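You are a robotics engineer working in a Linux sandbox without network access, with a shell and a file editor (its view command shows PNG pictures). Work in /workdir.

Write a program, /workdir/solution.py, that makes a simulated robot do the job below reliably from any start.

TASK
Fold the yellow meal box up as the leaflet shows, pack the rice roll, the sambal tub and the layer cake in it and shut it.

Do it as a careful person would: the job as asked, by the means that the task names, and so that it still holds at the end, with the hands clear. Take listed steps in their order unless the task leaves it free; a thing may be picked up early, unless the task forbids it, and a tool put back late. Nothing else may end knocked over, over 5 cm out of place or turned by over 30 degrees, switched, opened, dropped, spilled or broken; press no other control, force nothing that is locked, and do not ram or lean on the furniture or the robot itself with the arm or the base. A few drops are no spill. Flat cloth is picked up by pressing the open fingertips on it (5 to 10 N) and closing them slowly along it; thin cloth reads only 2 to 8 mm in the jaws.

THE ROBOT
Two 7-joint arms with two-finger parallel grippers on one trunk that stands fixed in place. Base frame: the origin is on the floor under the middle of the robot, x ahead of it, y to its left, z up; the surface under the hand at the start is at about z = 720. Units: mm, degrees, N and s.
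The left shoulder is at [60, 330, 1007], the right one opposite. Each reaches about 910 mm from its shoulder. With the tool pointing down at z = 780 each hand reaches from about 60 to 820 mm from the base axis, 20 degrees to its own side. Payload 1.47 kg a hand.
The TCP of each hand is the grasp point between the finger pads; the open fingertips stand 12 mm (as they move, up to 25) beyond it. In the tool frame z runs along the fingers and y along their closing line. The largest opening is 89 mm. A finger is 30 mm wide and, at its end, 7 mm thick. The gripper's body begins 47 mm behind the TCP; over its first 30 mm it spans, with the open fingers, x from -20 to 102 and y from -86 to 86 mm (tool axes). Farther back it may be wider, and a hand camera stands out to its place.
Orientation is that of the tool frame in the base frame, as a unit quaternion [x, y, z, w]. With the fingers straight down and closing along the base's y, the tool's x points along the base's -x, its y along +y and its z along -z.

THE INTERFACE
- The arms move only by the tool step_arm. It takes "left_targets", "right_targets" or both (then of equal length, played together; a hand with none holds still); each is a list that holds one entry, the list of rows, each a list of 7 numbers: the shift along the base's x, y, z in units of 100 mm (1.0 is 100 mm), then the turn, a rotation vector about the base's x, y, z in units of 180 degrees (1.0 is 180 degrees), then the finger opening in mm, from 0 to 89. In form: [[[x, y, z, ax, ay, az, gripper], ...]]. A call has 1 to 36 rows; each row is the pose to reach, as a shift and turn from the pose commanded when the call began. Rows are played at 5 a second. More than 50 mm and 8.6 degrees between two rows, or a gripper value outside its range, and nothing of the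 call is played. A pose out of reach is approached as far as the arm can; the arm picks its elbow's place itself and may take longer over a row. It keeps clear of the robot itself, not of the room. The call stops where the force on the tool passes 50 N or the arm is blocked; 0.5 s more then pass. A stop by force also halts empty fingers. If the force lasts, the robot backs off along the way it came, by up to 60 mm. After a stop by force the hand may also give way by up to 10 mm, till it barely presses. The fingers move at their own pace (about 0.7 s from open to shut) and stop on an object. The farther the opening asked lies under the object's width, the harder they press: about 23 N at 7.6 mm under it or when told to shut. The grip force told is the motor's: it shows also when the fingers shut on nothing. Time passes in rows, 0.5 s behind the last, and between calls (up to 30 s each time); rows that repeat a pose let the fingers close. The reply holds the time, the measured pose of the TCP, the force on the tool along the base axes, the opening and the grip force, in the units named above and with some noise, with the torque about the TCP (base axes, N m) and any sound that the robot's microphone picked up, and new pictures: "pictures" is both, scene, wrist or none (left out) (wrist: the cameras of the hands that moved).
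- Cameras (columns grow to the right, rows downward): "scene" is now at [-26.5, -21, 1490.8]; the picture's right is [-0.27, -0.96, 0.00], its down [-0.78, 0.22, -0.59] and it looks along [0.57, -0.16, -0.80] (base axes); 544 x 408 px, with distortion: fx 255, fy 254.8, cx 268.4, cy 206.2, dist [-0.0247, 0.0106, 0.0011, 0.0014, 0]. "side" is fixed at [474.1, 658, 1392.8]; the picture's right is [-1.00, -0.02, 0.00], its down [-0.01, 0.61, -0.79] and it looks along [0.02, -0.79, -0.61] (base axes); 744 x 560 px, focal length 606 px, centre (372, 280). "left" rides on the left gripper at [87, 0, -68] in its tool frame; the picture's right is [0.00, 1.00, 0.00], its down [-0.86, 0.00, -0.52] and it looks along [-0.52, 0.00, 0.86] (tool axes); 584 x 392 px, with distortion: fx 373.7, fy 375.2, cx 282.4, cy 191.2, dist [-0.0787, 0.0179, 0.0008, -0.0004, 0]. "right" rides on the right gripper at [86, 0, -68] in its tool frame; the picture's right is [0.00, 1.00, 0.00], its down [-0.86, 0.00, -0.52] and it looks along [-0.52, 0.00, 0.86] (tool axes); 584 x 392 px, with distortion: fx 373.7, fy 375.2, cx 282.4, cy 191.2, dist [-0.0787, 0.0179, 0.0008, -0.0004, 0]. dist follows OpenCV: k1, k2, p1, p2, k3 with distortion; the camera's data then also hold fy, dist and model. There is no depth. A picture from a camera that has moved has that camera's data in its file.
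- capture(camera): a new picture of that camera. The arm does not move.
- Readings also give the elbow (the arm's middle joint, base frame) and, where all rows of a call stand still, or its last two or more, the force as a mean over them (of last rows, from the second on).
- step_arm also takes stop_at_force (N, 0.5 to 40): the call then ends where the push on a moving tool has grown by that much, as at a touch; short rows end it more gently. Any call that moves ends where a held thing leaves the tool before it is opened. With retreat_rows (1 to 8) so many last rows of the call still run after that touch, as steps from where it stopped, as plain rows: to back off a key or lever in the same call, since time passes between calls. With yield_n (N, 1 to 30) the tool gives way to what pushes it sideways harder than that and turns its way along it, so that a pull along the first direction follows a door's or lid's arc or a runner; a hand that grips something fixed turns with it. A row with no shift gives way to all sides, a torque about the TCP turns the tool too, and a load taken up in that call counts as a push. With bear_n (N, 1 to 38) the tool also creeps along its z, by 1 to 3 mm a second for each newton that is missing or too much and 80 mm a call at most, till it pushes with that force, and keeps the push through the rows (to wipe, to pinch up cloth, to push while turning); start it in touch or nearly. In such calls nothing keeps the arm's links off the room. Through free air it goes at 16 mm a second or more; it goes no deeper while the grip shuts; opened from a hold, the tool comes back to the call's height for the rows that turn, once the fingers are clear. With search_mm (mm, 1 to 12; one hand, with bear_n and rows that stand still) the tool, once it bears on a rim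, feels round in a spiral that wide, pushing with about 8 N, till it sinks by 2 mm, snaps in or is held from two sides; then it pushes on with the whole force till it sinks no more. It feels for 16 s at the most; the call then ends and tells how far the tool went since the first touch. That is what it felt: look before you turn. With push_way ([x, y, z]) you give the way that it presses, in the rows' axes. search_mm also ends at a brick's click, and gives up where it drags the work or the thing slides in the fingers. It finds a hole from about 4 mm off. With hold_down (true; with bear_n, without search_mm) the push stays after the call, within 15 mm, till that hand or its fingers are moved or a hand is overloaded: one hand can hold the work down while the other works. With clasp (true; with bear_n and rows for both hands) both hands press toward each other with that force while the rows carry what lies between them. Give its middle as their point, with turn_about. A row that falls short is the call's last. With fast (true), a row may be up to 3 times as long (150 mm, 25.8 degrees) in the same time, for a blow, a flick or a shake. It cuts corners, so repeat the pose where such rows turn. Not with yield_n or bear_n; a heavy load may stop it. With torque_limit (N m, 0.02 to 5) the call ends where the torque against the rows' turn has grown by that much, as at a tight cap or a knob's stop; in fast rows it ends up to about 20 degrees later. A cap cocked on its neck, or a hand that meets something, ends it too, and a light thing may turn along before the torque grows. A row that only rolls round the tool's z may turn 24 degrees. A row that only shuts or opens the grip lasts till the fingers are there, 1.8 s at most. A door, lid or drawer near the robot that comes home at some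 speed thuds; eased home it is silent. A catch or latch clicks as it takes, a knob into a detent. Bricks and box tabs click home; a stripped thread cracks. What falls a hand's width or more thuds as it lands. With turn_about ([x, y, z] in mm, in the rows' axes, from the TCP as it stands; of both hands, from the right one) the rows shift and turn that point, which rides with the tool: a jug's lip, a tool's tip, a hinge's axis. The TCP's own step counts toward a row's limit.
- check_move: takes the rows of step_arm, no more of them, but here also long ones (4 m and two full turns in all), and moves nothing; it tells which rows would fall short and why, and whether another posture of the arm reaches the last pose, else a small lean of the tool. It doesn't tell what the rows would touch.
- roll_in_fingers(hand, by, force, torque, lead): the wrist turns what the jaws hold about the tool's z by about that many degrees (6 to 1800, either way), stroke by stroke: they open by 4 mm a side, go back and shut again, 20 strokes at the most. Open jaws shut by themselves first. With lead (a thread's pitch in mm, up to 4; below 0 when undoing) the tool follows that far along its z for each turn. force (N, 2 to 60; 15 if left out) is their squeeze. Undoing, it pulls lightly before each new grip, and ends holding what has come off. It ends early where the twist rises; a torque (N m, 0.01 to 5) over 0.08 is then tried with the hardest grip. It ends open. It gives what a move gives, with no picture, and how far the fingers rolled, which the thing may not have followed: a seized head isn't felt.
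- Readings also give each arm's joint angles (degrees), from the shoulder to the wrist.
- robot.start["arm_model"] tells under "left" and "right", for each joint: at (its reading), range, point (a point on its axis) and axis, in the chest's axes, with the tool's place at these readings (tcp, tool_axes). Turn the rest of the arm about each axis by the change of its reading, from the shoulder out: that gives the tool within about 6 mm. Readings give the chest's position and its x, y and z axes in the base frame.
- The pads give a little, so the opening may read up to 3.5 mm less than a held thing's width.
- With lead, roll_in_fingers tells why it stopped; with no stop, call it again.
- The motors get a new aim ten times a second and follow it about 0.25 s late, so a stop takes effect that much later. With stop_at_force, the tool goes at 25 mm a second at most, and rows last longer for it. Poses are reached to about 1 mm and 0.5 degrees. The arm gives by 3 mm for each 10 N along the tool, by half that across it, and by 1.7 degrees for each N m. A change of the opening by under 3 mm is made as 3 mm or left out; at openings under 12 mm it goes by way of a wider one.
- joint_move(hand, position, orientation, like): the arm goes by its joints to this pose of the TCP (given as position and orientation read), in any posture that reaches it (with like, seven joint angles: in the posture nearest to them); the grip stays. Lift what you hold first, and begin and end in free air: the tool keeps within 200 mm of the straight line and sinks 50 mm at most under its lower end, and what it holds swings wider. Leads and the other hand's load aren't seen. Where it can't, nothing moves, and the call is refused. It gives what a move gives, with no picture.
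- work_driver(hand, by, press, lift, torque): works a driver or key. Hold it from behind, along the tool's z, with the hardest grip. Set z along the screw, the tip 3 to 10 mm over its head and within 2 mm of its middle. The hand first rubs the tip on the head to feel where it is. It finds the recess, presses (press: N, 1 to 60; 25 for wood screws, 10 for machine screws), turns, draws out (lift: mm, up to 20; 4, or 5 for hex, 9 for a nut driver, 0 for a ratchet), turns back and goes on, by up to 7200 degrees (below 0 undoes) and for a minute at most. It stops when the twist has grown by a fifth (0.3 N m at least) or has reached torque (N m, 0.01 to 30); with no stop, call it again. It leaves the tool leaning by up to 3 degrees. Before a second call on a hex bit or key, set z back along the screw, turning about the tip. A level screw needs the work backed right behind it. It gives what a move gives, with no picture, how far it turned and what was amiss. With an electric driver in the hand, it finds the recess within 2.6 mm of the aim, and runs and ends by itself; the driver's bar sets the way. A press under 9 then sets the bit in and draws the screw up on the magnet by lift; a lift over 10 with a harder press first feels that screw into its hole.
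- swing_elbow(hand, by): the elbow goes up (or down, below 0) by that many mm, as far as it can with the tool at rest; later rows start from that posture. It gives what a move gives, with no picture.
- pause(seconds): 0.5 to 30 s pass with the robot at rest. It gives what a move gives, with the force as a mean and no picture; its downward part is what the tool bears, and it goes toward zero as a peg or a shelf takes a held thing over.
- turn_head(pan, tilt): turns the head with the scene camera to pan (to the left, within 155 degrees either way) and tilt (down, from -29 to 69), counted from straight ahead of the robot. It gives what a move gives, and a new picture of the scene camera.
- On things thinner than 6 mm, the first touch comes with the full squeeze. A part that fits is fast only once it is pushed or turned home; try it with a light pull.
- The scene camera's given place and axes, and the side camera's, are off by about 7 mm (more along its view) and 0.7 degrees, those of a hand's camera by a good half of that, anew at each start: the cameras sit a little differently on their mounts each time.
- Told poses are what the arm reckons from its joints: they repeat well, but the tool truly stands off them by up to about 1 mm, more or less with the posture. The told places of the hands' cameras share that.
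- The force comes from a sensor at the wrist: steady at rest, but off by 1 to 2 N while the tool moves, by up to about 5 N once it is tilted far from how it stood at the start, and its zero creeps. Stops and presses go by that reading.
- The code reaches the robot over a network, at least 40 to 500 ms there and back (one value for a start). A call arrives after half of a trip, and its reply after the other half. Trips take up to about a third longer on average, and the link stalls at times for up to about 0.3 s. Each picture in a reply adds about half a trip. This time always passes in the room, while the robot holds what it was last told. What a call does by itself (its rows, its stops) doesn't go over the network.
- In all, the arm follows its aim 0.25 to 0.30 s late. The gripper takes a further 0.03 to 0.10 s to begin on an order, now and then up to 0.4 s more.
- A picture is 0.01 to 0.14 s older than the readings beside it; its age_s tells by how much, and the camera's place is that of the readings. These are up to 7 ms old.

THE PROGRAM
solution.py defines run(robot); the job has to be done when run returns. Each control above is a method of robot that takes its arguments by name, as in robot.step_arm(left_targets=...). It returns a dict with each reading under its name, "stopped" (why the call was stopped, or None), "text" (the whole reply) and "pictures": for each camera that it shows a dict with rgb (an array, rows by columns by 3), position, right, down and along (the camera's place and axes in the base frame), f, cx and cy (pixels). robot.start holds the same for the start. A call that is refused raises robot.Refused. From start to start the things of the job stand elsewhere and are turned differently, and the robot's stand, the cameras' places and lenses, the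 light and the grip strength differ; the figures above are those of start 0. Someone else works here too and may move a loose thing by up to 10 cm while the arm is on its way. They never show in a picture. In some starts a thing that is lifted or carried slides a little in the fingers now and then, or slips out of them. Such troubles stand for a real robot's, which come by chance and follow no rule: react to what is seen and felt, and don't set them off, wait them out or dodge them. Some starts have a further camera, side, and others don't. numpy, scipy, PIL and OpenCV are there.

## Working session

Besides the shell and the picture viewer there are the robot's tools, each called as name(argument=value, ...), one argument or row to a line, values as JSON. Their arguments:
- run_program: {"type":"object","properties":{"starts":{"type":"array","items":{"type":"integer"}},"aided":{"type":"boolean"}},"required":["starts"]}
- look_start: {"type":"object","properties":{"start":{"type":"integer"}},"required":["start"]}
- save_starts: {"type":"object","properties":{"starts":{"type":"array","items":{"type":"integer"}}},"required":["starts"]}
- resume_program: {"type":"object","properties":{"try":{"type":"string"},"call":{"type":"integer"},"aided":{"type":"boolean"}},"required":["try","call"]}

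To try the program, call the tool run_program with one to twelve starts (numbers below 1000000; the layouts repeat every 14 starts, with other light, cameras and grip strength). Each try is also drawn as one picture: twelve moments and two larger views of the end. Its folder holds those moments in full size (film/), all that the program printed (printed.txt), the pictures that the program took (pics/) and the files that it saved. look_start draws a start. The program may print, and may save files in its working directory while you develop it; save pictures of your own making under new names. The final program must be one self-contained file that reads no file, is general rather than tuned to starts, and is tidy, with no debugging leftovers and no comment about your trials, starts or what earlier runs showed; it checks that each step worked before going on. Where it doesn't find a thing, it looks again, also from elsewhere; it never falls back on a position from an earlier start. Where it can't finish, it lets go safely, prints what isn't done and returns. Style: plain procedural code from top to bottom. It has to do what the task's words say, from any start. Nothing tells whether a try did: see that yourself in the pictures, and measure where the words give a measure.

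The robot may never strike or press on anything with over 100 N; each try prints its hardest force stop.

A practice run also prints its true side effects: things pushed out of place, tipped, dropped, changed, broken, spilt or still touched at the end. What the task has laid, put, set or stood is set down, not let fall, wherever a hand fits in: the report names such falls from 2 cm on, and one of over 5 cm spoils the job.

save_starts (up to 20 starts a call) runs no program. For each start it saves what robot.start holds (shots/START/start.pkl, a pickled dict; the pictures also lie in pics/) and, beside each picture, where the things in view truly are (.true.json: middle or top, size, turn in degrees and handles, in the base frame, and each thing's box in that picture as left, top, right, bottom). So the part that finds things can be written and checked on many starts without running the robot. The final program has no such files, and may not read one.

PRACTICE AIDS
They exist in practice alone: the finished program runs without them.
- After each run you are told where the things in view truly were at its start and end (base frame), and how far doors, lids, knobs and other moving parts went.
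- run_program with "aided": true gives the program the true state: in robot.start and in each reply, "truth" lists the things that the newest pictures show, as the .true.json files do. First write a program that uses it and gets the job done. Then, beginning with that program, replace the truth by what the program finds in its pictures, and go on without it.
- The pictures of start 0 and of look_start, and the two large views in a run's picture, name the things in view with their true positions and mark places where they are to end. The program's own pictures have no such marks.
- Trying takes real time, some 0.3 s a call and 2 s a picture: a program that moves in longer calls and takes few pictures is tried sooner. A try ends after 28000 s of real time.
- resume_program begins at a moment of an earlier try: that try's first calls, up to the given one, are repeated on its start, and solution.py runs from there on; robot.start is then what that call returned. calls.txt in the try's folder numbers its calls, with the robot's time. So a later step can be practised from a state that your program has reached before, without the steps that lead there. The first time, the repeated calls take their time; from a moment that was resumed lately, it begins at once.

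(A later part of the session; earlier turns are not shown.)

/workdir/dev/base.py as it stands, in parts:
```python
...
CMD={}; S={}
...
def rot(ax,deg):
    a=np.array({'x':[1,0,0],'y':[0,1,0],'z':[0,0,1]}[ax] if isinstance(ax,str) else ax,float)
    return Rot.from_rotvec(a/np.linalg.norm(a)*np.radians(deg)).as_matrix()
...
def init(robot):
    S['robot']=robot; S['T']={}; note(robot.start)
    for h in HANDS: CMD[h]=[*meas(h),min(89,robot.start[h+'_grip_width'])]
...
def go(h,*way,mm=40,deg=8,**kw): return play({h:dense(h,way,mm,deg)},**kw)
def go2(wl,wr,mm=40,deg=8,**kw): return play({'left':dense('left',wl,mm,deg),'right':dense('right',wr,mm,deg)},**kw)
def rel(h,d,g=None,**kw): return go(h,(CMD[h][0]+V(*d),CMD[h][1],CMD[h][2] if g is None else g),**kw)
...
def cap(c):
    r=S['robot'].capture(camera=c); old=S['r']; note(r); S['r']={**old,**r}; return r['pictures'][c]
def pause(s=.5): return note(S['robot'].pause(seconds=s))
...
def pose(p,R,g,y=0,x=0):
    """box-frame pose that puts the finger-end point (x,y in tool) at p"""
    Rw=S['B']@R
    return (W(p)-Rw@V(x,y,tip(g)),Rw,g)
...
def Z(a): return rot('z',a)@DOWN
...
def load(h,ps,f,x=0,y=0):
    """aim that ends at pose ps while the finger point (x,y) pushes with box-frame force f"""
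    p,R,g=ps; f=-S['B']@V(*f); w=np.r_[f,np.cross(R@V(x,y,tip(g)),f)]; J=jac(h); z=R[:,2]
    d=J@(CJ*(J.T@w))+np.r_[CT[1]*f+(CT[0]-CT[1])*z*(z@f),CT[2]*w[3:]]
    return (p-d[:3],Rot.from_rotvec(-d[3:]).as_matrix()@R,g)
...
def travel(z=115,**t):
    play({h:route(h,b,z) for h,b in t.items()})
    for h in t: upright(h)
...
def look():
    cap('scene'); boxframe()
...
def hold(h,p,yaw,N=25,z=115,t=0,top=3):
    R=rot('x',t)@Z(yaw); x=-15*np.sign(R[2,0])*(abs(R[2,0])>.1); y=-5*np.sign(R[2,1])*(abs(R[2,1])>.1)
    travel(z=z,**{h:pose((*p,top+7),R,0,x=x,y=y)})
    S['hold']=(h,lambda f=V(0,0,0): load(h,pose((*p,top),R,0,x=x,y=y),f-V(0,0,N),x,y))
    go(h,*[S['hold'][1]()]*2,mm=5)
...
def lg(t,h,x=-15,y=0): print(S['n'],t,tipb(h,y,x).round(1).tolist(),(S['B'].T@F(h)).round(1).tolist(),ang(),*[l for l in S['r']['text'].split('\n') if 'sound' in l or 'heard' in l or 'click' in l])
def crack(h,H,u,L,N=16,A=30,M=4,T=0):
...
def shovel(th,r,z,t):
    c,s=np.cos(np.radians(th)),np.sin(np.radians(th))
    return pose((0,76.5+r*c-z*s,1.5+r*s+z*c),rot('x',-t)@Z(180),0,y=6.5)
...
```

```bash
cd /workdir; cat dev/e8.py; echo ------; cat dev/e9.py; echo -----; cat dev/m.py; echo ----; cat dev/cam.py; ls; ls runs | tail -20
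```

```text
def run(robot):
    init(robot); upright('left'); upright('right'); drag((520,30),-15)
    hold('right',(55,0),180,28)
    crack('left',(-91.5,0),(-1,0),58.5); over('left',(-91.5,0),(-1,0),58.5)
    travel(right=pose((170,0,100),Z(180),0)); boxframe()
    hold('left',(-50,0),0,28)
    crack('right',(91.5,0),(1,0),58.5); over('right',(91.5,0),(1,0),58.5)
    travel(right=pose((120,-130,100),Z(90),0),left=pose((0,100,100),Z(270),0)); boxframe()
    hold('left',(0,100),270,15)
    ear('right',1,-1,90)
    ear('right',-1,-1,90)
    travel(right=pose((0,-105,100),Z(90),0),left=pose((0,130,100),Z(270),0)); boxframe()
    hold('right',(0,-105),90,15)
    ear('left',1,1,270); ear('left',-1,1,270)
    travel(right=pose((0,-130,100),Z(90),0),left=pose((-100,130,100),Z(270),0))
    look()
    hold('left',(0,55),270,22)
    crack('right',(0,-76.5),(0,-1),120,N=8,A=35,M=2.3,T=2)
    front('right')
------
def run(robot):
    init(robot); CMD['right'][2]=0; CMD['left'][2]=0; look()
    rel('right',(0,0,110)); sync('right')
    hold('right',(0,-25),90,20,z=150)
    backwall('left')
    travel(right=pose((0,-60,150),Z(90),0)); look()
    carry('layer cake',36,(43,-8),5,6)
    carry('sambal tub',47,(-42,-10),4,12)
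    carry('rice roll',39,(0,41),5,4)
    look(); shut()
-----
#!/usr/bin/env python3
"""m.py run [cols] [scale] [filter] : montage of a run's pictures -> pics/m.png"""
import sys,glob,cv2,numpy as np,os
run=sys.argv[1]
d=sorted(glob.glob('runs/*'))[-1] if run=='last' else glob.glob(f'runs/{int(run):03d}_*')[0]
cols=int(sys.argv[2]) if len(sys.argv)>2 else 3
sc=float(sys.argv[3]) if len(sys.argv)>3 else 1
flt=sys.argv[4] if len(sys.argv)>4 else ''
fs=[f for f in sorted(glob.glob(d+'/pics/*.png')) if not os.path.basename(f).startswith('000')]
if ':' in flt: a,b=flt.split(':'); fs=fs[int(a) if a else None:int(b) if b else None]
elif ',' in flt: fs=[fs[int(i)] for i in flt.split(',') if i]
else: fs=[f for f in fs if flt in os.path.basename(f)]
ims=[]
for f in fs:
    im=cv2.imread(f)
    if 'side' in f:
        sys.path.insert(0,'dev'); from cam import load,proj
        p=load(f); c=[float(x) for x in os.environ.get('C','520,0,760').split(',')]
        u,v=proj(p,c)[0]; w=int(os.environ.get('W',360)); h=int(w*392/584)
        im=cv2.getRectSubPix(im,(w,h),(float(u),float(v)))
    im=cv2.resize(im,(int(584*sc),int(392*sc)),interpolation=cv2.INTER_CUBIC if sc>=1 or 'side' in f else cv2.INTER_AREA)
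    cv2.putText(im,os.path.basename(f)[:-4],(3,14),0,.5,(0,0,255),1); ims.append(im)
while len(ims)%cols: ims.append(ims[0]*0)
cv2.imwrite('pics/m.png',np.vstack([np.hstack(ims[i:i+cols]) for i in range(0,len(ims),cols)]))
print(d,len(fs))
----
import numpy as np, cv2, json, pickle, glob
def load(path):
    p=json.load(open(path.replace('.png','.json')))
    p={k:(np.array(v,float) if isinstance(v,list) else v) for k,v in p.items()}
    p['rgb']=cv2.imread(path)[...,::-1].copy()
    return p
def KD(p):
    K=np.array([[p['f'],0,p['cx']],[0,p.get('fy',p['f']),p['cy']],[0,0,1.]])
    return K,np.array(p.get('dist',np.zeros(5)),float)
def RC(p): return np.array([p['right'],p['down'],p['along']],float)
def ray(p,uv):
    K,D=KD(p)
    n=cv2.undistortPoints(np.array(uv,float).reshape(-1,1,2),K,D).reshape(-1,2)
    d=np.c_[n,np.ones(len(n))]@RC(p)
    return d/np.linalg.norm(d,axis=1,keepdims=True)
def onz(p,uv,z):
    d=ray(p,uv); o=np.array(p['position'],float)
    return o+d*((z-o[2])/d[:,2])[:,None]
def proj(p,P):
    K,D=KD(p)
    c=(np.array(P,float).reshape(-1,3)-p['position'])@RC(p).T
    x,y=c[:,0]/c[:,2],c[:,1]/c[:,2]; r=x*x+y*y
    k=1+D[0]*r+D[1]*r*r+D[4]*r**3
    xd=x*k+2*D[2]*x*y+D[3]*(r+2*x*x); yd=y*k+D[2]*(r+2*y*y)+2*D[3]*x*y
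    return np.c_[K[0,0]*xd+K[0,2],K[1,1]*yd+K[1,2]]
def tri(obs):
    A=np.zeros((3,3));b=np.zeros(3)
    for p,uv in obs:
        d=ray(p,uv)[0];M=np.eye(3)-np.outer(d,d);A+=M;b+=M@p['position']
    return np.linalg.solve(A,b)
dev
pics
runs
shots
solution.py
start0
025_start3
026_start3
027_start3
028_start3
029_start3
030_start13
031_start3
032_start3
033_start3
034_start3
035_start3
036_start3
037_start3
038_start3
039_start3
040_start3
041_start3
042_start3
043_start3
044_start3
```

```bash
cd /workdir; tail -32 runs/044_start3/printed.txt; ls runs/044_start3 runs/044_start3/pics; sed -n 240,275p runs/044_start3/calls.txt | cut -c1-150
```

```text
51 rice roll shut 35.6 2.7 [ 0.1 -0.2  0.7] [539.0, -305.0, 738.0] 1
52 rice roll lift 35.6 2.9 [ 0.1 -0.3 -0.9] [539.0, -305.0, 759.0] 1
53 rice roll over 35.6 2.6 [ 0.3 -0.1 -0.6] [492.0, -54.0, 748.0] 1
54 rice roll down 35.6 2.3 [ 0.2 -0.4 -0.7] [492.0, -55.0, 738.0] 1
56 rice roll free 46.4 0.1 [ 0.  -0.3 -0.1] [492.0, -55.0, 737.0] 1
61 30 [0.5, 232.8, 91.5] [0.7, 0.3, 0.4] Ls=90 Rs=91 Rfe=90 Lbe=92 Rbe=95 F=90 T=90 I=90 B=31 Lid=3 Lw=94 Rw=96 Fl=50 box=[0, 0, 1],-15,0
62 50 [0.2, 193.0, 139.8] [0.1, 0.3, 0.5] Ls=90 Rs=91 Rfe=90 Lbe=92 Rbe=95 F=90 T=90 I=90 B=49 Lid=4 Lw=94 Rw=96 Fl=50 box=[0, 0, 1],-15,0
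63 70 [0.4, 139.2, 171.2] [0.6, 0.5, 0.3] Ls=90 Rs=91 Rfe=90 Lbe=92 Rbe=95 F=90 T=90 I=90 B=67 Lid=6 Lw=94 Rw=96 Fl=50 box=[0, 0, 1],-15,0
64 90 [0.6, 77.0, 182.2] [0.7, 0.8, 0.7] Ls=90 Rs=91 Rfe=90 Lbe=92 Rbe=95 F=90 T=90 I=90 B=84 Lid=9 Lw=94 Rw=96 Fl=50 box=[0, 0, 1],-15,0
65 100 [0.3, 46.1, 178.5] [0.4, 1.2, 0.5] Ls=90 Rs=91 Rfe=90 Lbe=92 Rbe=95 F=90 T=90 I=90 B=90 Lid=13 Lw=94 Rw=96 Fl=50 box=[0, -1, 1],-15,0
66 20 [0.3, 41.5, 163.7] [-0.1, 1.4, 1.5] Ls=90 Rs=91 Rfe=90 Lbe=92 Rbe=95 F=90 T=90 I=90 B=90 Lid=18 Lw=94 Rw=96 Fl=50 box=[0, -1, 1],-15,0
67 30 [0.6, 28.7, 147.8] [0.4, 1.2, 2.3] Ls=90 Rs=91 Rfe=90 Lbe=92 Rbe=95 F=90 T=90 I=90 B=90 Lid=28 Lw=94 Rw=96 Fl=50 box=[0, -1, 1],-15,0
68 40 [0.4, 18.9, 131.9] [0.2, 0.8, 2.5] Ls=90 Rs=91 Rfe=90 Lbe=92 Rbe=95 F=90 T=90 I=90 B=90 Lid=38 Lw=94 Rw=96 Fl=50 box=[0, -1, 1],-15,0
69 48 [0.5, 13.3, 120.0] [-0.1, 1.6, 2.2] Ls=90 Rs=91 Rfe=90 Lbe=92 Rbe=95 F=90 T=90 I=90 B=90 Lid=46 Lw=94 Rw=96 Fl=50 box=[0, -1, 1],-15,0
70 56 [0.3, 7.9, 109.3] [0.3, 0.9, 2.3] Ls=90 Rs=91 Rfe=90 Lbe=92 Rbe=95 F=90 T=90 I=90 B=90 Lid=54 Lw=94 Rw=96 Fl=50 box=[0, -1, 1],-15,0
71 B [0.0, 79.2, 51.1] [-0.2, 1.4, 1.8] Ls=90 Rs=91 Rfe=90 Lbe=92 Rbe=95 F=90 T=90 I=90 B=90 Lid=63 Lw=94 Rw=96 Fl=50 box=[0, -1, 1],-15,0
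74 -95 [-0.6, -95.9, 63.7] [0.8, -2.6, -0.6] Ls=90 Rs=91 Rfe=90 Lbe=92 Rbe=95 F=90 T=90 I=90 B=90 Lid=63 Lw=94 Rw=96 Fl=52 box=[0, -1, 1],-15,0
75 -85 [-0.6, -87.4, 62.6] [1.3, -5.5, 0.1] Ls=90 Rs=91 Rfe=90 Lbe=92 Rbe=94 F=90 T=90 I=90 B=85 Lid=66 Lw=94 Rw=96 Fl=59 box=[0, -1, 1],-15,0
76 -75 [-0.1, -79.3, 60.9] [3.5, -7.2, -0.2] Ls=90 Rs=91 Rfe=90 Lbe=91 Rbe=92 F=90 T=90 I=90 B=84 Lid=65 Lw=94 Rw=96 Fl=70 box=[1, -1, 1],-15,0
77 -68 [-0.3, -74.9, 60.0] [3.6, -11.0, 0.2] Ls=90 Rs=91 Rfe=90 Lbe=91 Rbe=92 F=90 T=90 I=90 B=85 Lid=63 Lw=94 Rw=96 Fl=76 box=[1, 0, 1],-15,0
78 -63.5 [-0.0, -71.4, 60.0] [2.1, -13.0, 0.2] Ls=90 Rs=91 Rfe=90 Lbe=91 Rbe=92 F=90 T=90 I=90 B=88 Lid=59 Lw=94 Rw=96 Fl=80 box=[2, 4, 1],-16,0
79 27 [0.0, -71.4, 60.0] [4.1, -11.5, 0.1] Ls=90 Rs=91 Rfe=90 Lbe=91 Rbe=92 F=90 T=90 I=90 B=88 Lid=59 Lw=94 Rw=96 Fl=80 box=[2, 4, 1],-16,0
80 23 [-0.2, -72.3, 59.9] [4.2, -11.1, 0.0] Ls=90 Rs=91 Rfe=90 Lbe=91 Rbe=92 F=90 T=90 I=90 B=84 Lid=64 Lw=94 Rw=96 Fl=73 box=[2, 4, 1],-16,0
81 19 [-0.0, -73.8, 60.0] [3.9, -10.8, 0.0] Ls=90 Rs=91 Rfe=90 Lbe=89 Rbe=90 F=90 T=90 I=90 B=84 Lid=65 Lw=94 Rw=96 Fl=71 box=[3, 4, 1],-16,0
83 out [3.7, 79.5, 55.9] [3.2, 0.8, 7.0] Ls=90 Rs=91 Rfe=90 Lbe=90 Rbe=90 F=90 T=90 I=90 B=90 Lid=72 Lw=93 Rw=96 Fl=-9 box=[2, 4, 1],-16,0
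84 15 [3.4, 79.9, 55.9] [2.8, 1.1, 6.6] Ls=90 Rs=91 Rfe=90 Lbe=90 Rbe=90 F=90 T=90 I=90 B=90 Lid=76 Lw=93 Rw=96 Fl=-21 box=[2, 4, 1],-16,0
85 11 [3.1, 79.8, 56.6] [1.9, 1.3, 8.2] Ls=90 Rs=91 Rfe=90 Lbe=90 Rbe=90 F=90 T=90 I=90 B=90 Lid=79 Lw=93 Rw=96 Fl=-27 box=[2, 4, 1],-16,0
86 7 [3.0, 79.8, 57.0] [1.7, 1.3, 7.8] Ls=90 Rs=91 Rfe=90 Lbe=90 Rbe=90 F=90 T=90 I=90 B=90 Lid=83 Lw=93 Rw=96 Fl=-32 box=[2, 4, 1],-16,0
87 5 [2.9, 79.3, 57.0] [1.9, 1.5, 8.5] Ls=90 Rs=91 Rfe=90 Lbe=90 Rbe=90 F=90 T=90 I=90 B=90 Lid=84 Lw=93 Rw=96 Fl=-36 box=[2, 4, 1],-16,0
88 set [2.8, 79.3, 57.0] [1.4, 1.8, 8.8] Ls=90 Rs=91 Rfe=90 Lbe=90 Rbe=90 F=90 T=90 I=90 B=90 Lid=85 Lw=93 Rw=96 Fl=-36 box=[2, 4, 1],-16,0
90 free [-21.5, 159.2, 164.9] [0.4, 0.1, 0.5] Ls=90 Rs=91 Rfe=90 Lbe=89 Rbe=90 F=90 T=90 I=90 B=58 Lid=56 Lw=93 Rw=96 Fl=-5 box=[3, 6, 1],-16,0
91 free [-21.0, 159.4, 164.7] [0.5, 0.0, 0.2] Ls=90 Rs=91 Rfe=90 Lbe=89 Rbe=90 F=90 T=90 I=90 B=58 Lid=56 Lw=93 Rw=96 Fl=-5 box=[3, 6, 1],-16,0
runs/044_start3:
calls.txt
film
film.png
pics
printed.txt
q.txt
solution.py

runs/044_start3/pics:
224_side.json
224_side.png
225_scene.json
225_scene.png
244_scene.json
244_scene.png
247_right.json
247_right.png
260_right.json
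260_right.png
272_right.json
272_right.png
284_scene.json
284_scene.png
299_side.json
299_side.png
310_side.json
310_side.png
322_right.json
322_right.png
323_side.json
323_side.png
240 576.4 s step_arm
241 578.6 s step_arm
242 580.5 s step_arm
243 582.1 s step_arm
244 583.7 s step_arm
245 585.4 s step_arm
246 586.6 s step_arm
247 587.9 s step_arm
248 589.1 s step_arm
249 589.4 s capture
250 591.4 s step_arm
251 592.8 s step_arm
252 594.1 s step_arm
253 595.3 s step_arm
254 596.6 s step_arm
255 597.6 s step_arm
256 598.8 s step_arm
257 600.0 s step_arm
258 601.4 s step_arm
259 601.8 s capture
260 603.3 s step_arm
261 604.7 s step_arm
262 606.1 s step_arm
263 607.4 s step_arm
264 608.6 s step_arm
265 613.4 s pause
266 615.2 s step_arm
267 616.8 s step_arm
268 627.6 s pause
269 629.3 s step_arm
270 629.5 s capture
271 629.9 s capture
```

View /workdir/start0/pics/000_scene.png

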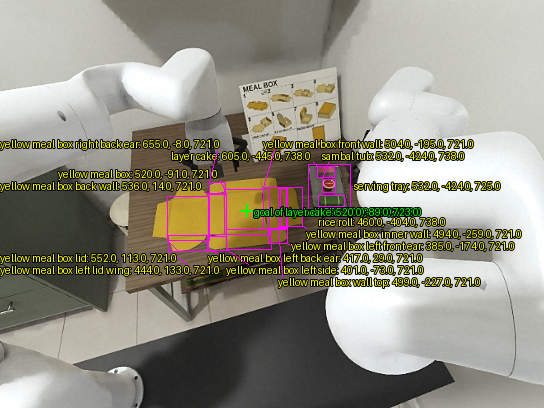

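```bash
cd /workdir; C=480,-90,790 W=300 python3 dev/m.py 44 2 1.2 -4:
```

```text
runs/044_start3 4
```

View /workdir/pics/m.png

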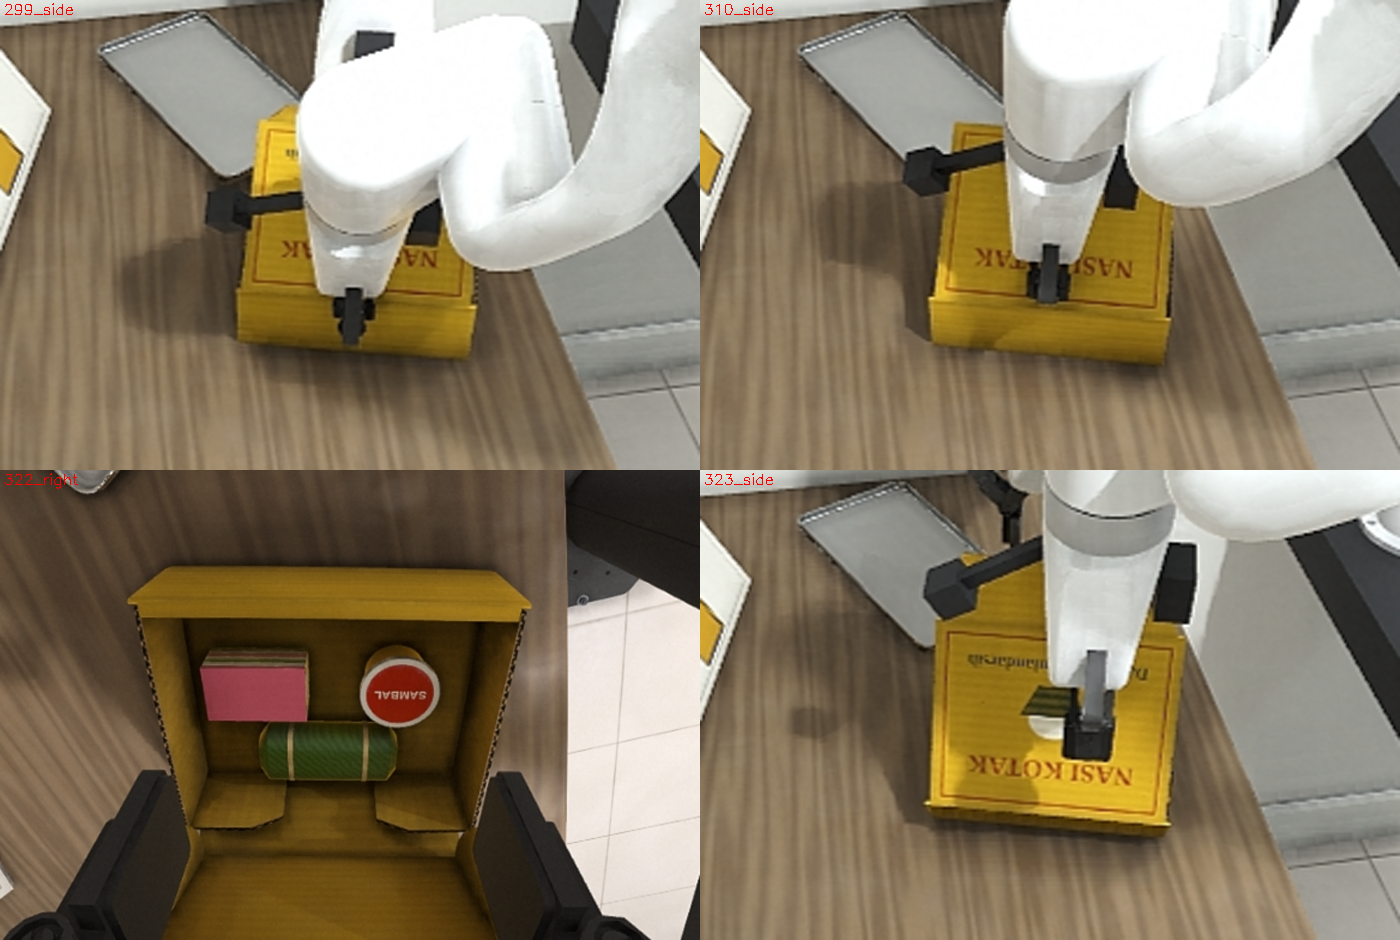

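```bash
cd /workdir; cat > dev/e10.py <<'EOF'
def run(robot):
    init(robot); CMD['right'][2]=0; CMD['left'][2]=89; look()
    h='left'
    def Bp(t,f=0,fz=0): return load(h,pose((0,78,50),rot('x',-t)@Z(180),89,y=-44.5),(0,-f,-fz))
    def Rp(Y,z,t,f=0): return load('right',pose((0,Y,z),rot('x',t)@Z(90),0,x=-15),(0,f,0),-15)
    go('right',Rp(-115,40,15),Rp(-112,95,0),Rp(-100,95,0))
    for ph,f in ((52,2),(60,5),(70,6),(80,6),(90,5),(100,4.5),(106,4.5)):
        th=np.radians(63+ph); Y,z=-50.9-51*np.sin(th),124.5+51*np.cos(th)
        go2([Bp(31,f)],[Rp(Y,max(66,z-12),0,f)],mm=3); lg(ph,'right')
    cap('side')
    for t,Y in ((28,-62),(25,-63),(22,-65)): go2([Bp(t,4,3)],[Rp(Y,66,0,4)],deg=1); lg(t,'right'); lg(t,h,0,-44.5)
    go2([Bp(21,2,3)]*2,[Rp(-90,68,0),Rp(-100,90,0)]); lg('out',h,0,-44.5)
    go('right',Rp(-115,80,10),Rp(-100,30,30),Rp(-78.5,30,30))
    for t in (18,15,11,7,5): go(h,Bp(t,2,4),deg=2); lg(t,h,0,-44.5)
    pause(6); lg('set',h,0,-44.5)
    rel(h,(0,3,15),mm=5); lg('free',h,0,-44.5); rel(h,(0,80,100)); lg('free',h,0,-44.5); pause(10); lg('free',h,0,-44.5)
    rel('right',(0,-20,0))
    travel(right=pose((0,-50,170),Z(90),80)); cap('right'); cap('side')
EOF
cat dev/base.py dev/e10.py > solution.py
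```

```text
(no output)
```

resume_program(
  try="044_start3",
  call=248,
  aided=true,
)

```text
start 3: the program ran to its end; ended at 643 s after 28 calls; force stops 0; side effects: none; picture: runs/045_start3/film.png
truly, at the start (base frame, mm): yellow meal box middle [544.0, -16.0, 721.0], turned 5.0 degrees; rice roll middle [539.0, -304.0, 738.0], turned 25.0 degrees; yellow meal box inside top [544.0, -14.0, 723.0], turned 5.0 degrees; sambal tub middle [571.0, -372.0, 738.0], turned 25.0 degrees; layer cake middle [603.0, -440.0, 738.0], turned 25.0 degrees; yellow meal box left side middle [424.0, -26.0, 721.0], turned to -0.0 degrees (shut 90.0, open 0.0); yellow meal box back wall middle [535.0, 89.0, 721.0], turned to -0.0 degrees (shut 90.0, open 0.0); yellow meal box front wall middle [553.0, -122.0, 721.0], turned to -0.0 degrees (shut 90.0, open 0.0); yellow meal box left back ear middle [416.0, 76.0, 721.0], turned to 0.0 degrees (shut 90.0, open 0.0); yellow meal box left front ear middle [433.0, -129.0, 721.0], turned to -0.0 degrees (shut 90.0, open 0.0); yellow meal box wall top middle [556.0, -154.0, 721.0], turned to -0.0 degrees (shut 90.0, open 0.0); yellow meal box right side middle [665.0, -6.0, 721.0], turned to -0.0 degrees (shut 90.0, open 0.0); yellow meal box inner wall middle [559.0, -186.0, 721.0], turned to -0.0 degrees (shut 90.0, open 0.0); yellow meal box right back ear middle [656.0, 96.0, 721.0], turned to 0.0 degrees (shut 90.0, open 0.0); yellow meal box right front ear middle [673.0, -108.0, 721.0], turned to -0.0 degrees (shut 90.0, open 0.0); yellow meal box lid middle [527.0, 189.0, 721.0], turned to 0.0 degrees (shut 90.0, open 0.0)
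truly, at the end (base frame, mm): yellow meal box wall top middle [460.0, -165.0, 780.0], turned to 89.6 degrees (shut 90.0, open 0.0); yellow meal box lid middle [481.0, -87.0, 779.0], turned to 92.4 degrees (shut 90.0, open 0.0); yellow meal box back wall middle [499.0, -18.0, 751.0], turned to 88.0 degrees (shut 90.0, open 0.0); yellow meal box lid flap middle [463.0, -157.0, 754.0], turned to 87.4 degrees (shut 90.0, open 0.0); yellow meal box inner wall middle [461.0, -161.0, 751.0], turned to 89.7 degrees (shut 90.0, open 0.0); yellow meal box front wall middle [460.0, -168.0, 751.0], turned to 89.5 degrees (shut 90.0, open 0.0); yellow meal box right lid wing middle [562.0, -111.0, 757.0], turned to 96.4 degrees (shut 90.0, open 0.0); yellow meal box left lid wing middle [397.0, -68.0, 757.0], turned to 93.8 degrees (shut 90.0, open 0.0); yellow meal box right side middle [567.0, -117.0, 751.0], turned to 91.2 degrees (shut 90.0, open 0.0); yellow meal box left side middle [391.0, -70.0, 751.0], turned to 90.5 degrees (shut 90.0, open 0.0); serving tray middle [571.0, -372.0, 725.0], turned 25.0 degrees; meal box leaflet middle [874.0, -185.0, 853.0], turned -104.0 degrees
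truly, parts that move: yellow meal box left side turns from 90 (shut) to 0 (open) degrees: -0 at the start, -0 to 90.5 on the way, 90.5 at the end; yellow meal box back wall turns from 90 (shut) to 0 (open) degrees: -0 at the start, -0 to 90.5 on the way, 88 at the end; yellow meal box front wall turns from 90 (shut) to 0 (open) degrees: -0 at the start, -0 to 89.5 on the way, 89.5 at the end; yellow meal box left back ear turns from 90 (shut) to 0 (open) degrees: 0 at the start, 0 to 92.5 on the way, 92.5 at the end; yellow meal box left front ear turns from 90 (shut) to 0 (open) degrees: -0 at the start, -0 to -0 on the way, -0 at the end; yellow meal box wall top turns from 90 (shut) to 0 (open) degrees: -0 at the start, -0 to 89.6 on the way, 89.6 at the end; yellow meal box right side turns from 90 (shut) to 0 (open) degrees: -0 at the start, -0 to 91.2 on the way, 91.2 at the end; yellow meal box inner wall turns from 90 (shut) to 0 (open) degrees: -0 at the start, -0 to 89.7 on the way, 89.7 at the end
[-1, -1, 1],-15,0
7 90 [-0.6, -70.6, 68.1] [0.5, -2.3, 0.2] Ls=90 Rs=91 Lbe=92 Rbe=95 T=90 I=90 B=90 Lid=63 Lw=94 Rw=96 Fl=97 box=[0, -2, 1],-15,0
8 100 [-0.4, -62.9, 66.4] [0.7, -2.4, 0.2] Ls=90 Rs=91 Lbe=92 Rbe=95 T=90 I=90 B=90 Lid=63 Lw=94 Rw=96 Fl=107 box=[0, -2, 1],-15,0
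9 106 [-0.1, -57.7, 66.4] [-0.5, -2.3, 0.2] Ls=90 Rs=91 Lbe=92 Rbe=95 T=90 I=90 B=90 Lid=64 Lw=94 Rw=96 Fl=113 box=[-1, -2, 1],-15,0
11 28 [-0.0, -60.2, 66.1] [0.6, -2.9, -1.1] Ls=90 Rs=91 Lbe=92 Rbe=95 T=90 I=90 B=90 Lid=68 Lw=94 Rw=96 Fl=111 box=[-1, -2, 1],-15,0
11 28 [-0.6, 74.8, 49.5] [0.7, 3.6, 4.7] Ls=90 Rs=91 Lbe=92 Rbe=95 T=90 I=90 B=90 Lid=68 Lw=94 Rw=96 Fl=111 box=[-1, -2, 1],-15,0
12 25 [-0.4, -61.3, 66.1] [0.1, -3.6, 0.1] Ls=90 Rs=91 Lbe=92 Rbe=95 T=90 I=90 B=89 Lid=72 Lw=94 Rw=96 Fl=108 box=[-1, -2, 1],-15,0
12 25 [-0.7, 75.9, 49.6] [0.5, 3.3, 5.1] Ls=90 Rs=91 Lbe=92 Rbe=95 T=90 I=90 B=89 Lid=72 Lw=94 Rw=96 Fl=108 box=[-1, -2, 1],-15,0
13 22 [-0.8, -63.2, 65.9] [0.2, -3.3, 0.3] Ls=90 Rs=91 Lbe=92 Rbe=95 T=90 I=90 B=89 Lid=74 Lw=94 Rw=96 Fl=106 box=[-1, -2, 1],-15,0
13 22 [-0.4, 75.7, 49.3] [0.5, 3.4, 5.1] Ls=90 Rs=91 Lbe=92 Rbe=95 T=90 I=90 B=89 Lid=74 Lw=94 Rw=96 Fl=106 box=[-1, -2, 1],-15,0
14 out [-1.7, 76.0, 47.3] [-0.2, 1.6, 2.3] Ls=90 Rs=91 Lbe=92 Rbe=95 T=90 I=90 B=90 Lid=77 Lw=94 Rw=96 Fl=98 box=[-1, -2, 1],-15,0
16 18 [-1.1, 77.1, 46.6] [-0.1, 1.6, 2.3] Ls=90 Rs=91 Lbe=92 Rbe=95 T=90 I=90 B=90 Lid=80 Lw=94 Rw=96 Fl=97 box=[-1, 0, 1],-15,0
17 15 [-0.9, 77.2, 47.1] [1.4, 1.8, 1.3] Ls=90 Rs=91 Lbe=92 Rbe=95 T=90 I=90 B=90 Lid=83 Lw=94 Rw=96 Fl=96 box=[-1, 0, 2],-15,0
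18 11 [-1.1, 76.4, 47.0] [0.5, 1.9, 1.8] Ls=90 Rs=91 Lbe=92 Rbe=95 T=90 I=90 B=90 Lid=87 Lw=94 Rw=96 Fl=93 box=[-1, 0, 1],-15,0
19 7 [-1.0, 77.2, 46.6] [1.9, 2.6, 2.4] Ls=90 Rs=91 Lbe=92 Rbe=95 T=90 I=90 B=90 Lid=92 Lw=94 Rw=96 Fl=89 box=[-1, 0, 1],-15,0
20 5 [-2.1, 76.4, 48.0] [-0.9, 3.7, 5.7] Ls=90 Rs=91 Lbe=92 Rbe=95 T=90 I=90 B=90 Lid=92 Lw=94 Rw=96 Fl=88 box=[-2, -1, 1],-15,0
21 set [-2.0, 76.4, 47.9] [-0.7, 3.7, 5.6] Ls=90 Rs=91 Lbe=92 Rbe=95 T=90 I=90 B=90 Lid=92 Lw=94 Rw=96 Fl=88 box=[-2, -1, 1],-15,0
22 free [-3.1, 78.8, 60.2] [0.4, 0.5, 0.4] Ls=90 Rs=91 Lbe=92 Rbe=95 T=90 I=90 B=88 Lid=92 Lw=94 Rw=96 Fl=87 box=[-2, -1, 1],-15,0
23 free [-23.6, 156.2, 160.5] [0.8, 0.3, 0.8] Ls=90 Rs=91 Lbe=92 Rbe=95 T=90 I=90 B=88 Lid=92 Lw=94 Rw=96 Fl=87 box=[-2, -1, 1],-15,0
24 free [-23.6, 155.8, 160.1] [1.0, 0.1, 0.4] Ls=90 Rs=91 Lbe=92 Rbe=95 T=90 I=90 B=88 Lid=92 Lw=94 Rw=96 Fl=87 box=[-2, -1, 1],-15,0
```

```bash
cd /workdir; head -8 runs/045_start3/printed.txt; C=480,-90,790 W=300 python3 dev/m.py 45 2 1.1 -2:
```

```text
3 52 [-0.3, -96.5, 91.3] [0.7, -2.7, 0.2] Ls=90 Rs=91 Lbe=92 Rbe=95 T=90 I=90 B=90 Lid=64 Lw=94 Rw=96 Fl=53 box=[0, 0, 1],-15,0
4 60 [-0.5, -91.8, 85.3] [0.8, -3.8, 0.1] Ls=90 Rs=91 Lbe=92 Rbe=95 T=90 I=90 B=90 Lid=63 Lw=94 Rw=96 Fl=66 box=[-1, -1, 1],-15,0
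5 70 [-0.5, -85.3, 78.5] [0.2, -3.2, 0.1] Ls=90 Rs=91 Lbe=92 Rbe=95 T=90 I=90 B=90 Lid=63 Lw=94 Rw=96 Fl=77 box=[-1, -1, 1],-15,0
6 80 [-0.2, -78.1, 72.8] [0.1, -2.8, -0.1] Ls=90 Rs=91 Lbe=92 Rbe=95 T=90 I=90 B=90 Lid=63 Lw=94 Rw=96 Fl=87 box=[-1, -1, 1],-15,0
7 90 [-0.6, -70.6, 68.1] [0.5, -2.3, 0.2] Ls=90 Rs=91 Lbe=92 Rbe=95 T=90 I=90 B=90 Lid=63 Lw=94 Rw=96 Fl=97 box=[0, -2, 1],-15,0
8 100 [-0.4, -62.9, 66.4] [0.7, -2.4, 0.2] Ls=90 Rs=91 Lbe=92 Rbe=95 T=90 I=90 B=90 Lid=63 Lw=94 Rw=96 Fl=107 box=[0, -2, 1],-15,0
9 106 [-0.1, -57.7, 66.4] [-0.5, -2.3, 0.2] Ls=90 Rs=91 Lbe=92 Rbe=95 T=90 I=90 B=90 Lid=64 Lw=94 Rw=96 Fl=113 box=[-1, -2, 1],-15,0
11 28 [-0.0, -60.2, 66.1] [0.6, -2.9, -1.1] Ls=90 Rs=91 Lbe=92 Rbe=95 T=90 I=90 B=90 Lid=68 Lw=94 Rw=96 Fl=111 box=[-1, -2, 1],-15,0
runs/045_start3 2
```

View /workdir/pics/m.png

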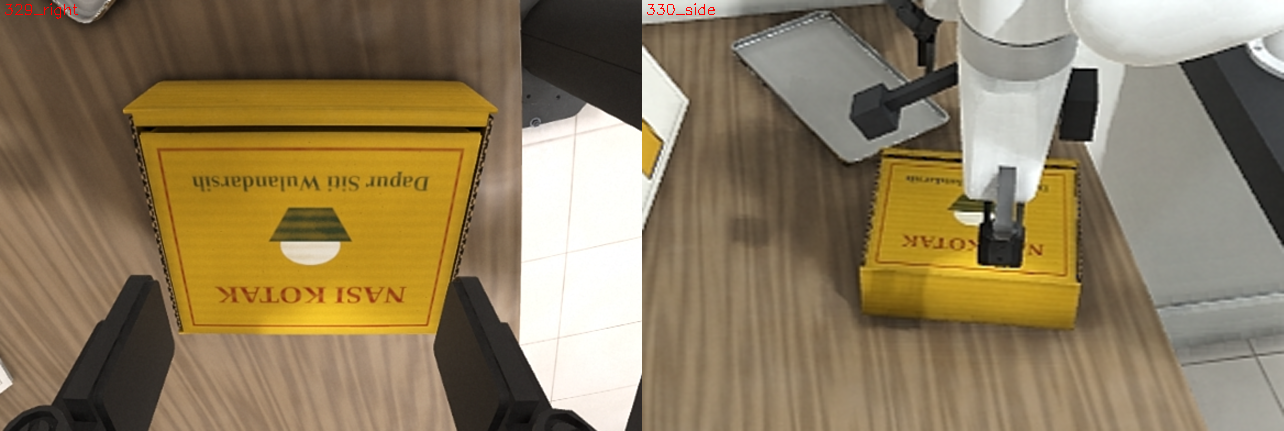

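```bash
cd /workdir; ls pics dev; ls runs/00[1-4]*/pics | head -40
```

```text
dev:
base.py
base0.py
cam.py
e1.py
e10.py
e2.py
e3.py
e4.py
e5.py
e6.py
e7.py
e8.py
e9.py
fit.py
kin.py
lay.py
m.py

pics:
all_scene.png
blank.png
lay.png
leaf.png
leaf2.png
m.png
rect015.png
rect018.png
rect024.png
runs/002_start0/pics:
000_left.json
000_left.png
000_right.json
000_right.png
000_scene.json
000_scene.png
000_side.json
000_side.png
002_right.json
002_right.png
004_right.json
004_right.png
007_right.json
007_right.png
009_right.json
009_right.png
012_right.json
012_right.png
015_left.json
015_left.png
018_left.json
018_left.png
020_left.json
020_left.png
022_left.json
022_left.png
024_left.json
024_left.png

runs/003_start3/pics:
000_left.json
000_left.png
000_right.json
000_right.png
000_scene.json
000_scene.png
000_side.json
000_side.png
033_right.json
```

View /workdir/pics/leaf2.png

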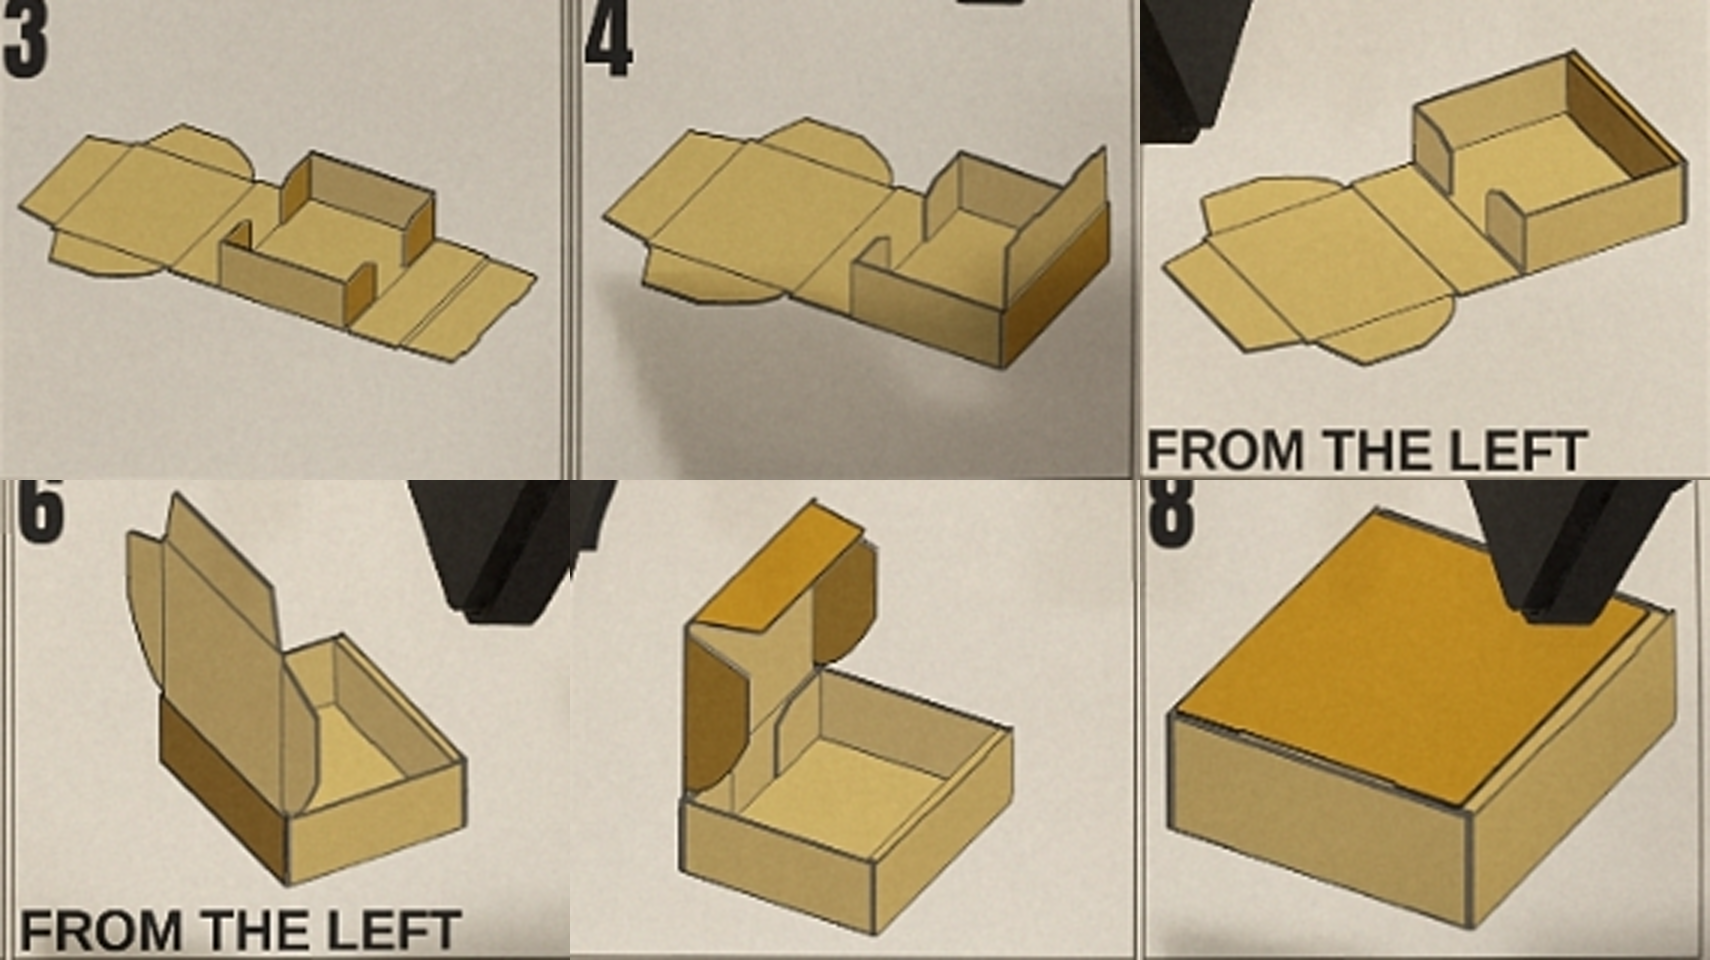

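```bash
cd /workdir; sed -n '/^def run/,$p' runs/040_start3/solution.py; cut -c1-170 runs/040_start3/printed.txt; wc -l runs/040_start3/calls.txt; sed -n '/^def run/,$p' runs/039_start3/solution.py
```

```text
def run(robot):
    init(robot); S['c']=V(523,27,720); S['B']=rot('z',-14.6); CMD['right'][2]=40; CMD['left'][2]=0
    rel('left',(0,0,100)); sync('left'); rel('left',(20,80,0))
    hold('right',(0,-73),90,25,top=61); pause(5); lg('top','right',0,0)
    ear('left',1,1,270)
    travel(right=pose((0,-73,90),Z(180),30),left=pose((0,200,100),Z(270),0)); look(); lg('ear','right',0,0)
    go('right',pose((0,-73,35),Z(180),30)); grip('right',0)
    go('right',pose((0,-183,36),Z(180),10)[:2]+(0,),mm=15); grip('right',30); rel('right',(0,0,70)); look(); lg('moved','right',0,0)
    hold('right',(35,222),180,28,t=30)
    crack('left',(-87,222),(-1,0),50); over('left',(-87,222),(-1,0),50,A=158,r=40,T=5)
    travel(left=pose((0,380,100),Z(270),0)); boxframe()
    hold('right',(-30,222),360,28,t=30,z=70)
    crack('left',(87,222),(1,0),50); over('left',(87,222),(1,0),50,A=158,r=40,T=5)
    travel(left=pose((0,380,100),Z(270),0)); boxframe()
    hold('right',(0,215),360,28,t=30,z=30)
    crack('left',(0,277.5),(0,1),49.5); over('left',(0,277.5),(0,1),49.5,A=90,r=40,T=3)
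    cap('side')
6 top [-1.3, -72.2, 61.2] [-1.1, -1.5, 25.7] Ls=90 Rs=91 Lbe=93 Rbe=1 F=90 T=90 I=89 box=[-1, 1, 1],-15,0
16 ear [6.6, -67.9, 90.1] [0.1, -0.3, 0.1] Ls=90 Rs=91 Lbe=93 Rbe=95 F=90 T=91 I=89 box=[0, 0, 2],-15,0
22 moved [0.3, -72.8, 106.2] [0.2, -0.3, -0.4] Ls=90 Rs=91 Lbe=93 Rbe=95 F=90 T=90 I=90 box=[0, 0, 2],-16,0
29 up [-129.1, 223.1, 25.0] [-15.5, -0.4, 4.5] Ls=90 Rs=91 Lbe=93 Rbe=95 F=90 T=90 I=90 Lw=30 box=[2, 1, 2],-16,0
30 rest [-143.1, 222.5, 2.6] [0.5, 0.2, 0.3] Ls=90 Rs=91 Lbe=93 Rbe=95 F=90 T=90 I=90 Lw=12 box=[2, 1, 2],-16,0
33 over [-47.4, 223.0, 16.7] [0.9, 1.3, 2.7] Ls=90 Rs=91 Lbe=93 Rbe=95 F=90 T=90 I=90 Lw=160 box=[3, 1, 2],-16,0
34 free [-110.6, 222.3, 71.0] [0.4, 0.2, 0.4] Ls=90 Rs=91 Lbe=93 Rbe=95 F=90 T=90 I=90 Lw=94 box=[3, 1, 2],-16,0
42 up [127.8, 222.9, 22.3] [14.6, -0.1, 2.8] Ls=90 Rs=91 Lbe=92 Rbe=95 F=90 T=90 I=90 Lw=94 Rw=26 box=[-3, -5, 2],-15,0
43 rest [146.4, 223.7, 2.4] [0.5, 0.1, 0.7] Ls=90 Rs=91 Lbe=92 Rbe=95 F=90 T=90 I=90 Lw=94 Rw=10 box=[-3, -5, 2],-15,0
46 over [47.4, 223.0, 12.9] [1.2, -0.4, 4.4] Ls=90 Rs=91 Lbe=92 Rbe=95 F=90 T=90 I=90 Lw=94 Rw=164 box=[-3, -5, 2],-15,0
47 free [113.6, 223.0, 70.8] [0.6, 0.5, 0.4] Ls=90 Rs=91 Lbe=92 Rbe=95 F=90 T=90 I=90 Lw=94 Rw=97 box=[-3, -5, 2],-15,0
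55 up [1.3, 316.5, 24.1] [1.8, 14.6, 4.2] Ls=90 Rs=91 Lbe=92 Rbe=95 F=90 T=90 I=90 Lw=94 Rw=97 Fl=29 box=[-2, -5, 2],-15,0
56 rest [1.1, 335.3, 2.5] [0.6, 0.2, 0.3] Ls=90 Rs=91 Lbe=92 Rbe=95 F=90 T=90 I=90 Lw=94 Rw=97 Fl=11 box=[-2, -5, 2],-15,0
59 over [1.2, 275.1, 41.9] [0.6, 2.0, -0.7] Ls=90 Rs=91 Lbe=92 Rbe=95 F=90 T=90 I=90 Lw=94 Rw=97 Fl=89 box=[-2, -5, 2],-15,0
60 free [1.2, 332.3, 71.0] [0.6, 0.4, 0.2] Ls=90 Rs=91 Lbe=92 Rbe=95 F=90 T=90 I=90 Lw=94 Rw=97 Fl=49 box=[-2, -5, 2],-15,0
177 runs/040_start3/calls.txt
def run(robot):
    init(robot); h='right'; S['c']=V(523,27,720); S['B']=rot('z',-14.6); CMD['right'][2]=0; CMD['left'][2]=0
    def P(Y,z,t,g,gc=None): 
        p=pose((0,Y,z),rot('x',t)@Z(180),g,y=-g/2); return (p[0],p[1],g if gc is None else gc)
    def st(a): lg((a,S['r'][h+'_grip_width'],S['r'][h+'_grip_force']),h,0,-S['r'][h+'_grip_width']/2)
    for g,z,t in ((11,17,-2),(11,17,-4),(12,17,-6),(13,17,-8),(11,16,-2),(10,14,0)):
        go(h,*[P(-68.5,z,t,g,0)]*3,mm=6); st((g,z,t))
    go(h,*[P(-53,20,0,40)]*3,P(-53,100,0,40),mm=20); pause(2); st('free')
```

```bash
cd /workdir; cat > dev/e11.py <<'EOF'
def run(robot):
    init(robot); CMD['right'][2]=30; CMD['left'][2]=0; look()
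    hold('right',(0,-25),90,20)
    crack('left',(0,76.5),(0,1),250.5,N=5,A=28,M=1.1,T=2)
    h='left'
    travel(z=40,**{h:shovel(0,275,3,38)})
    go(h,shovel(0,233,5,38),mm=12); lg('under',h,0,6.5)
    for a in (15,30,50,70,85,95,102): go(h,*[shovel(b,233,2,38) for b in (a-12,a-6,a)],mm=15); lg(a,h,0,6.5)
    pause(1); lg('set',h,0,6.5); cap('side')
    go(h,*[shovel(b,233,2,38) for b in (85,75,65,55,45,35,25)],shovel(12,270,0,45),mm=20); lg('rest',h,0,6.5)
    travel(left=pose((0,380,100),Z(270),0))
    rel('right',(0,0,150)); look(); lg('free','right')
    R=rot('x',30)@Z(180)
    def P(a): 
        c,s=np.cos(np.radians(a)),np.sin(np.radians(a)); return pose((35,76.5+145*c,8+145*s),R,0,y=5*np.sign(-R[2,1]))
    travel(z=170,right=P(55))
    for a in (40,30,20,10,3): go('right',P(a),mm=8); lg(a,'right')
    hold('right',(35,222),180,28,t=30,z=0); look(); lg('held','right'); cap('side')
    travel(left=pose((-160,222,110),Z(0),89)); cap('left')
    print(S['T'])
EOF
cat dev/base.py dev/e11.py > solution.py
```

```text
(no output)
```

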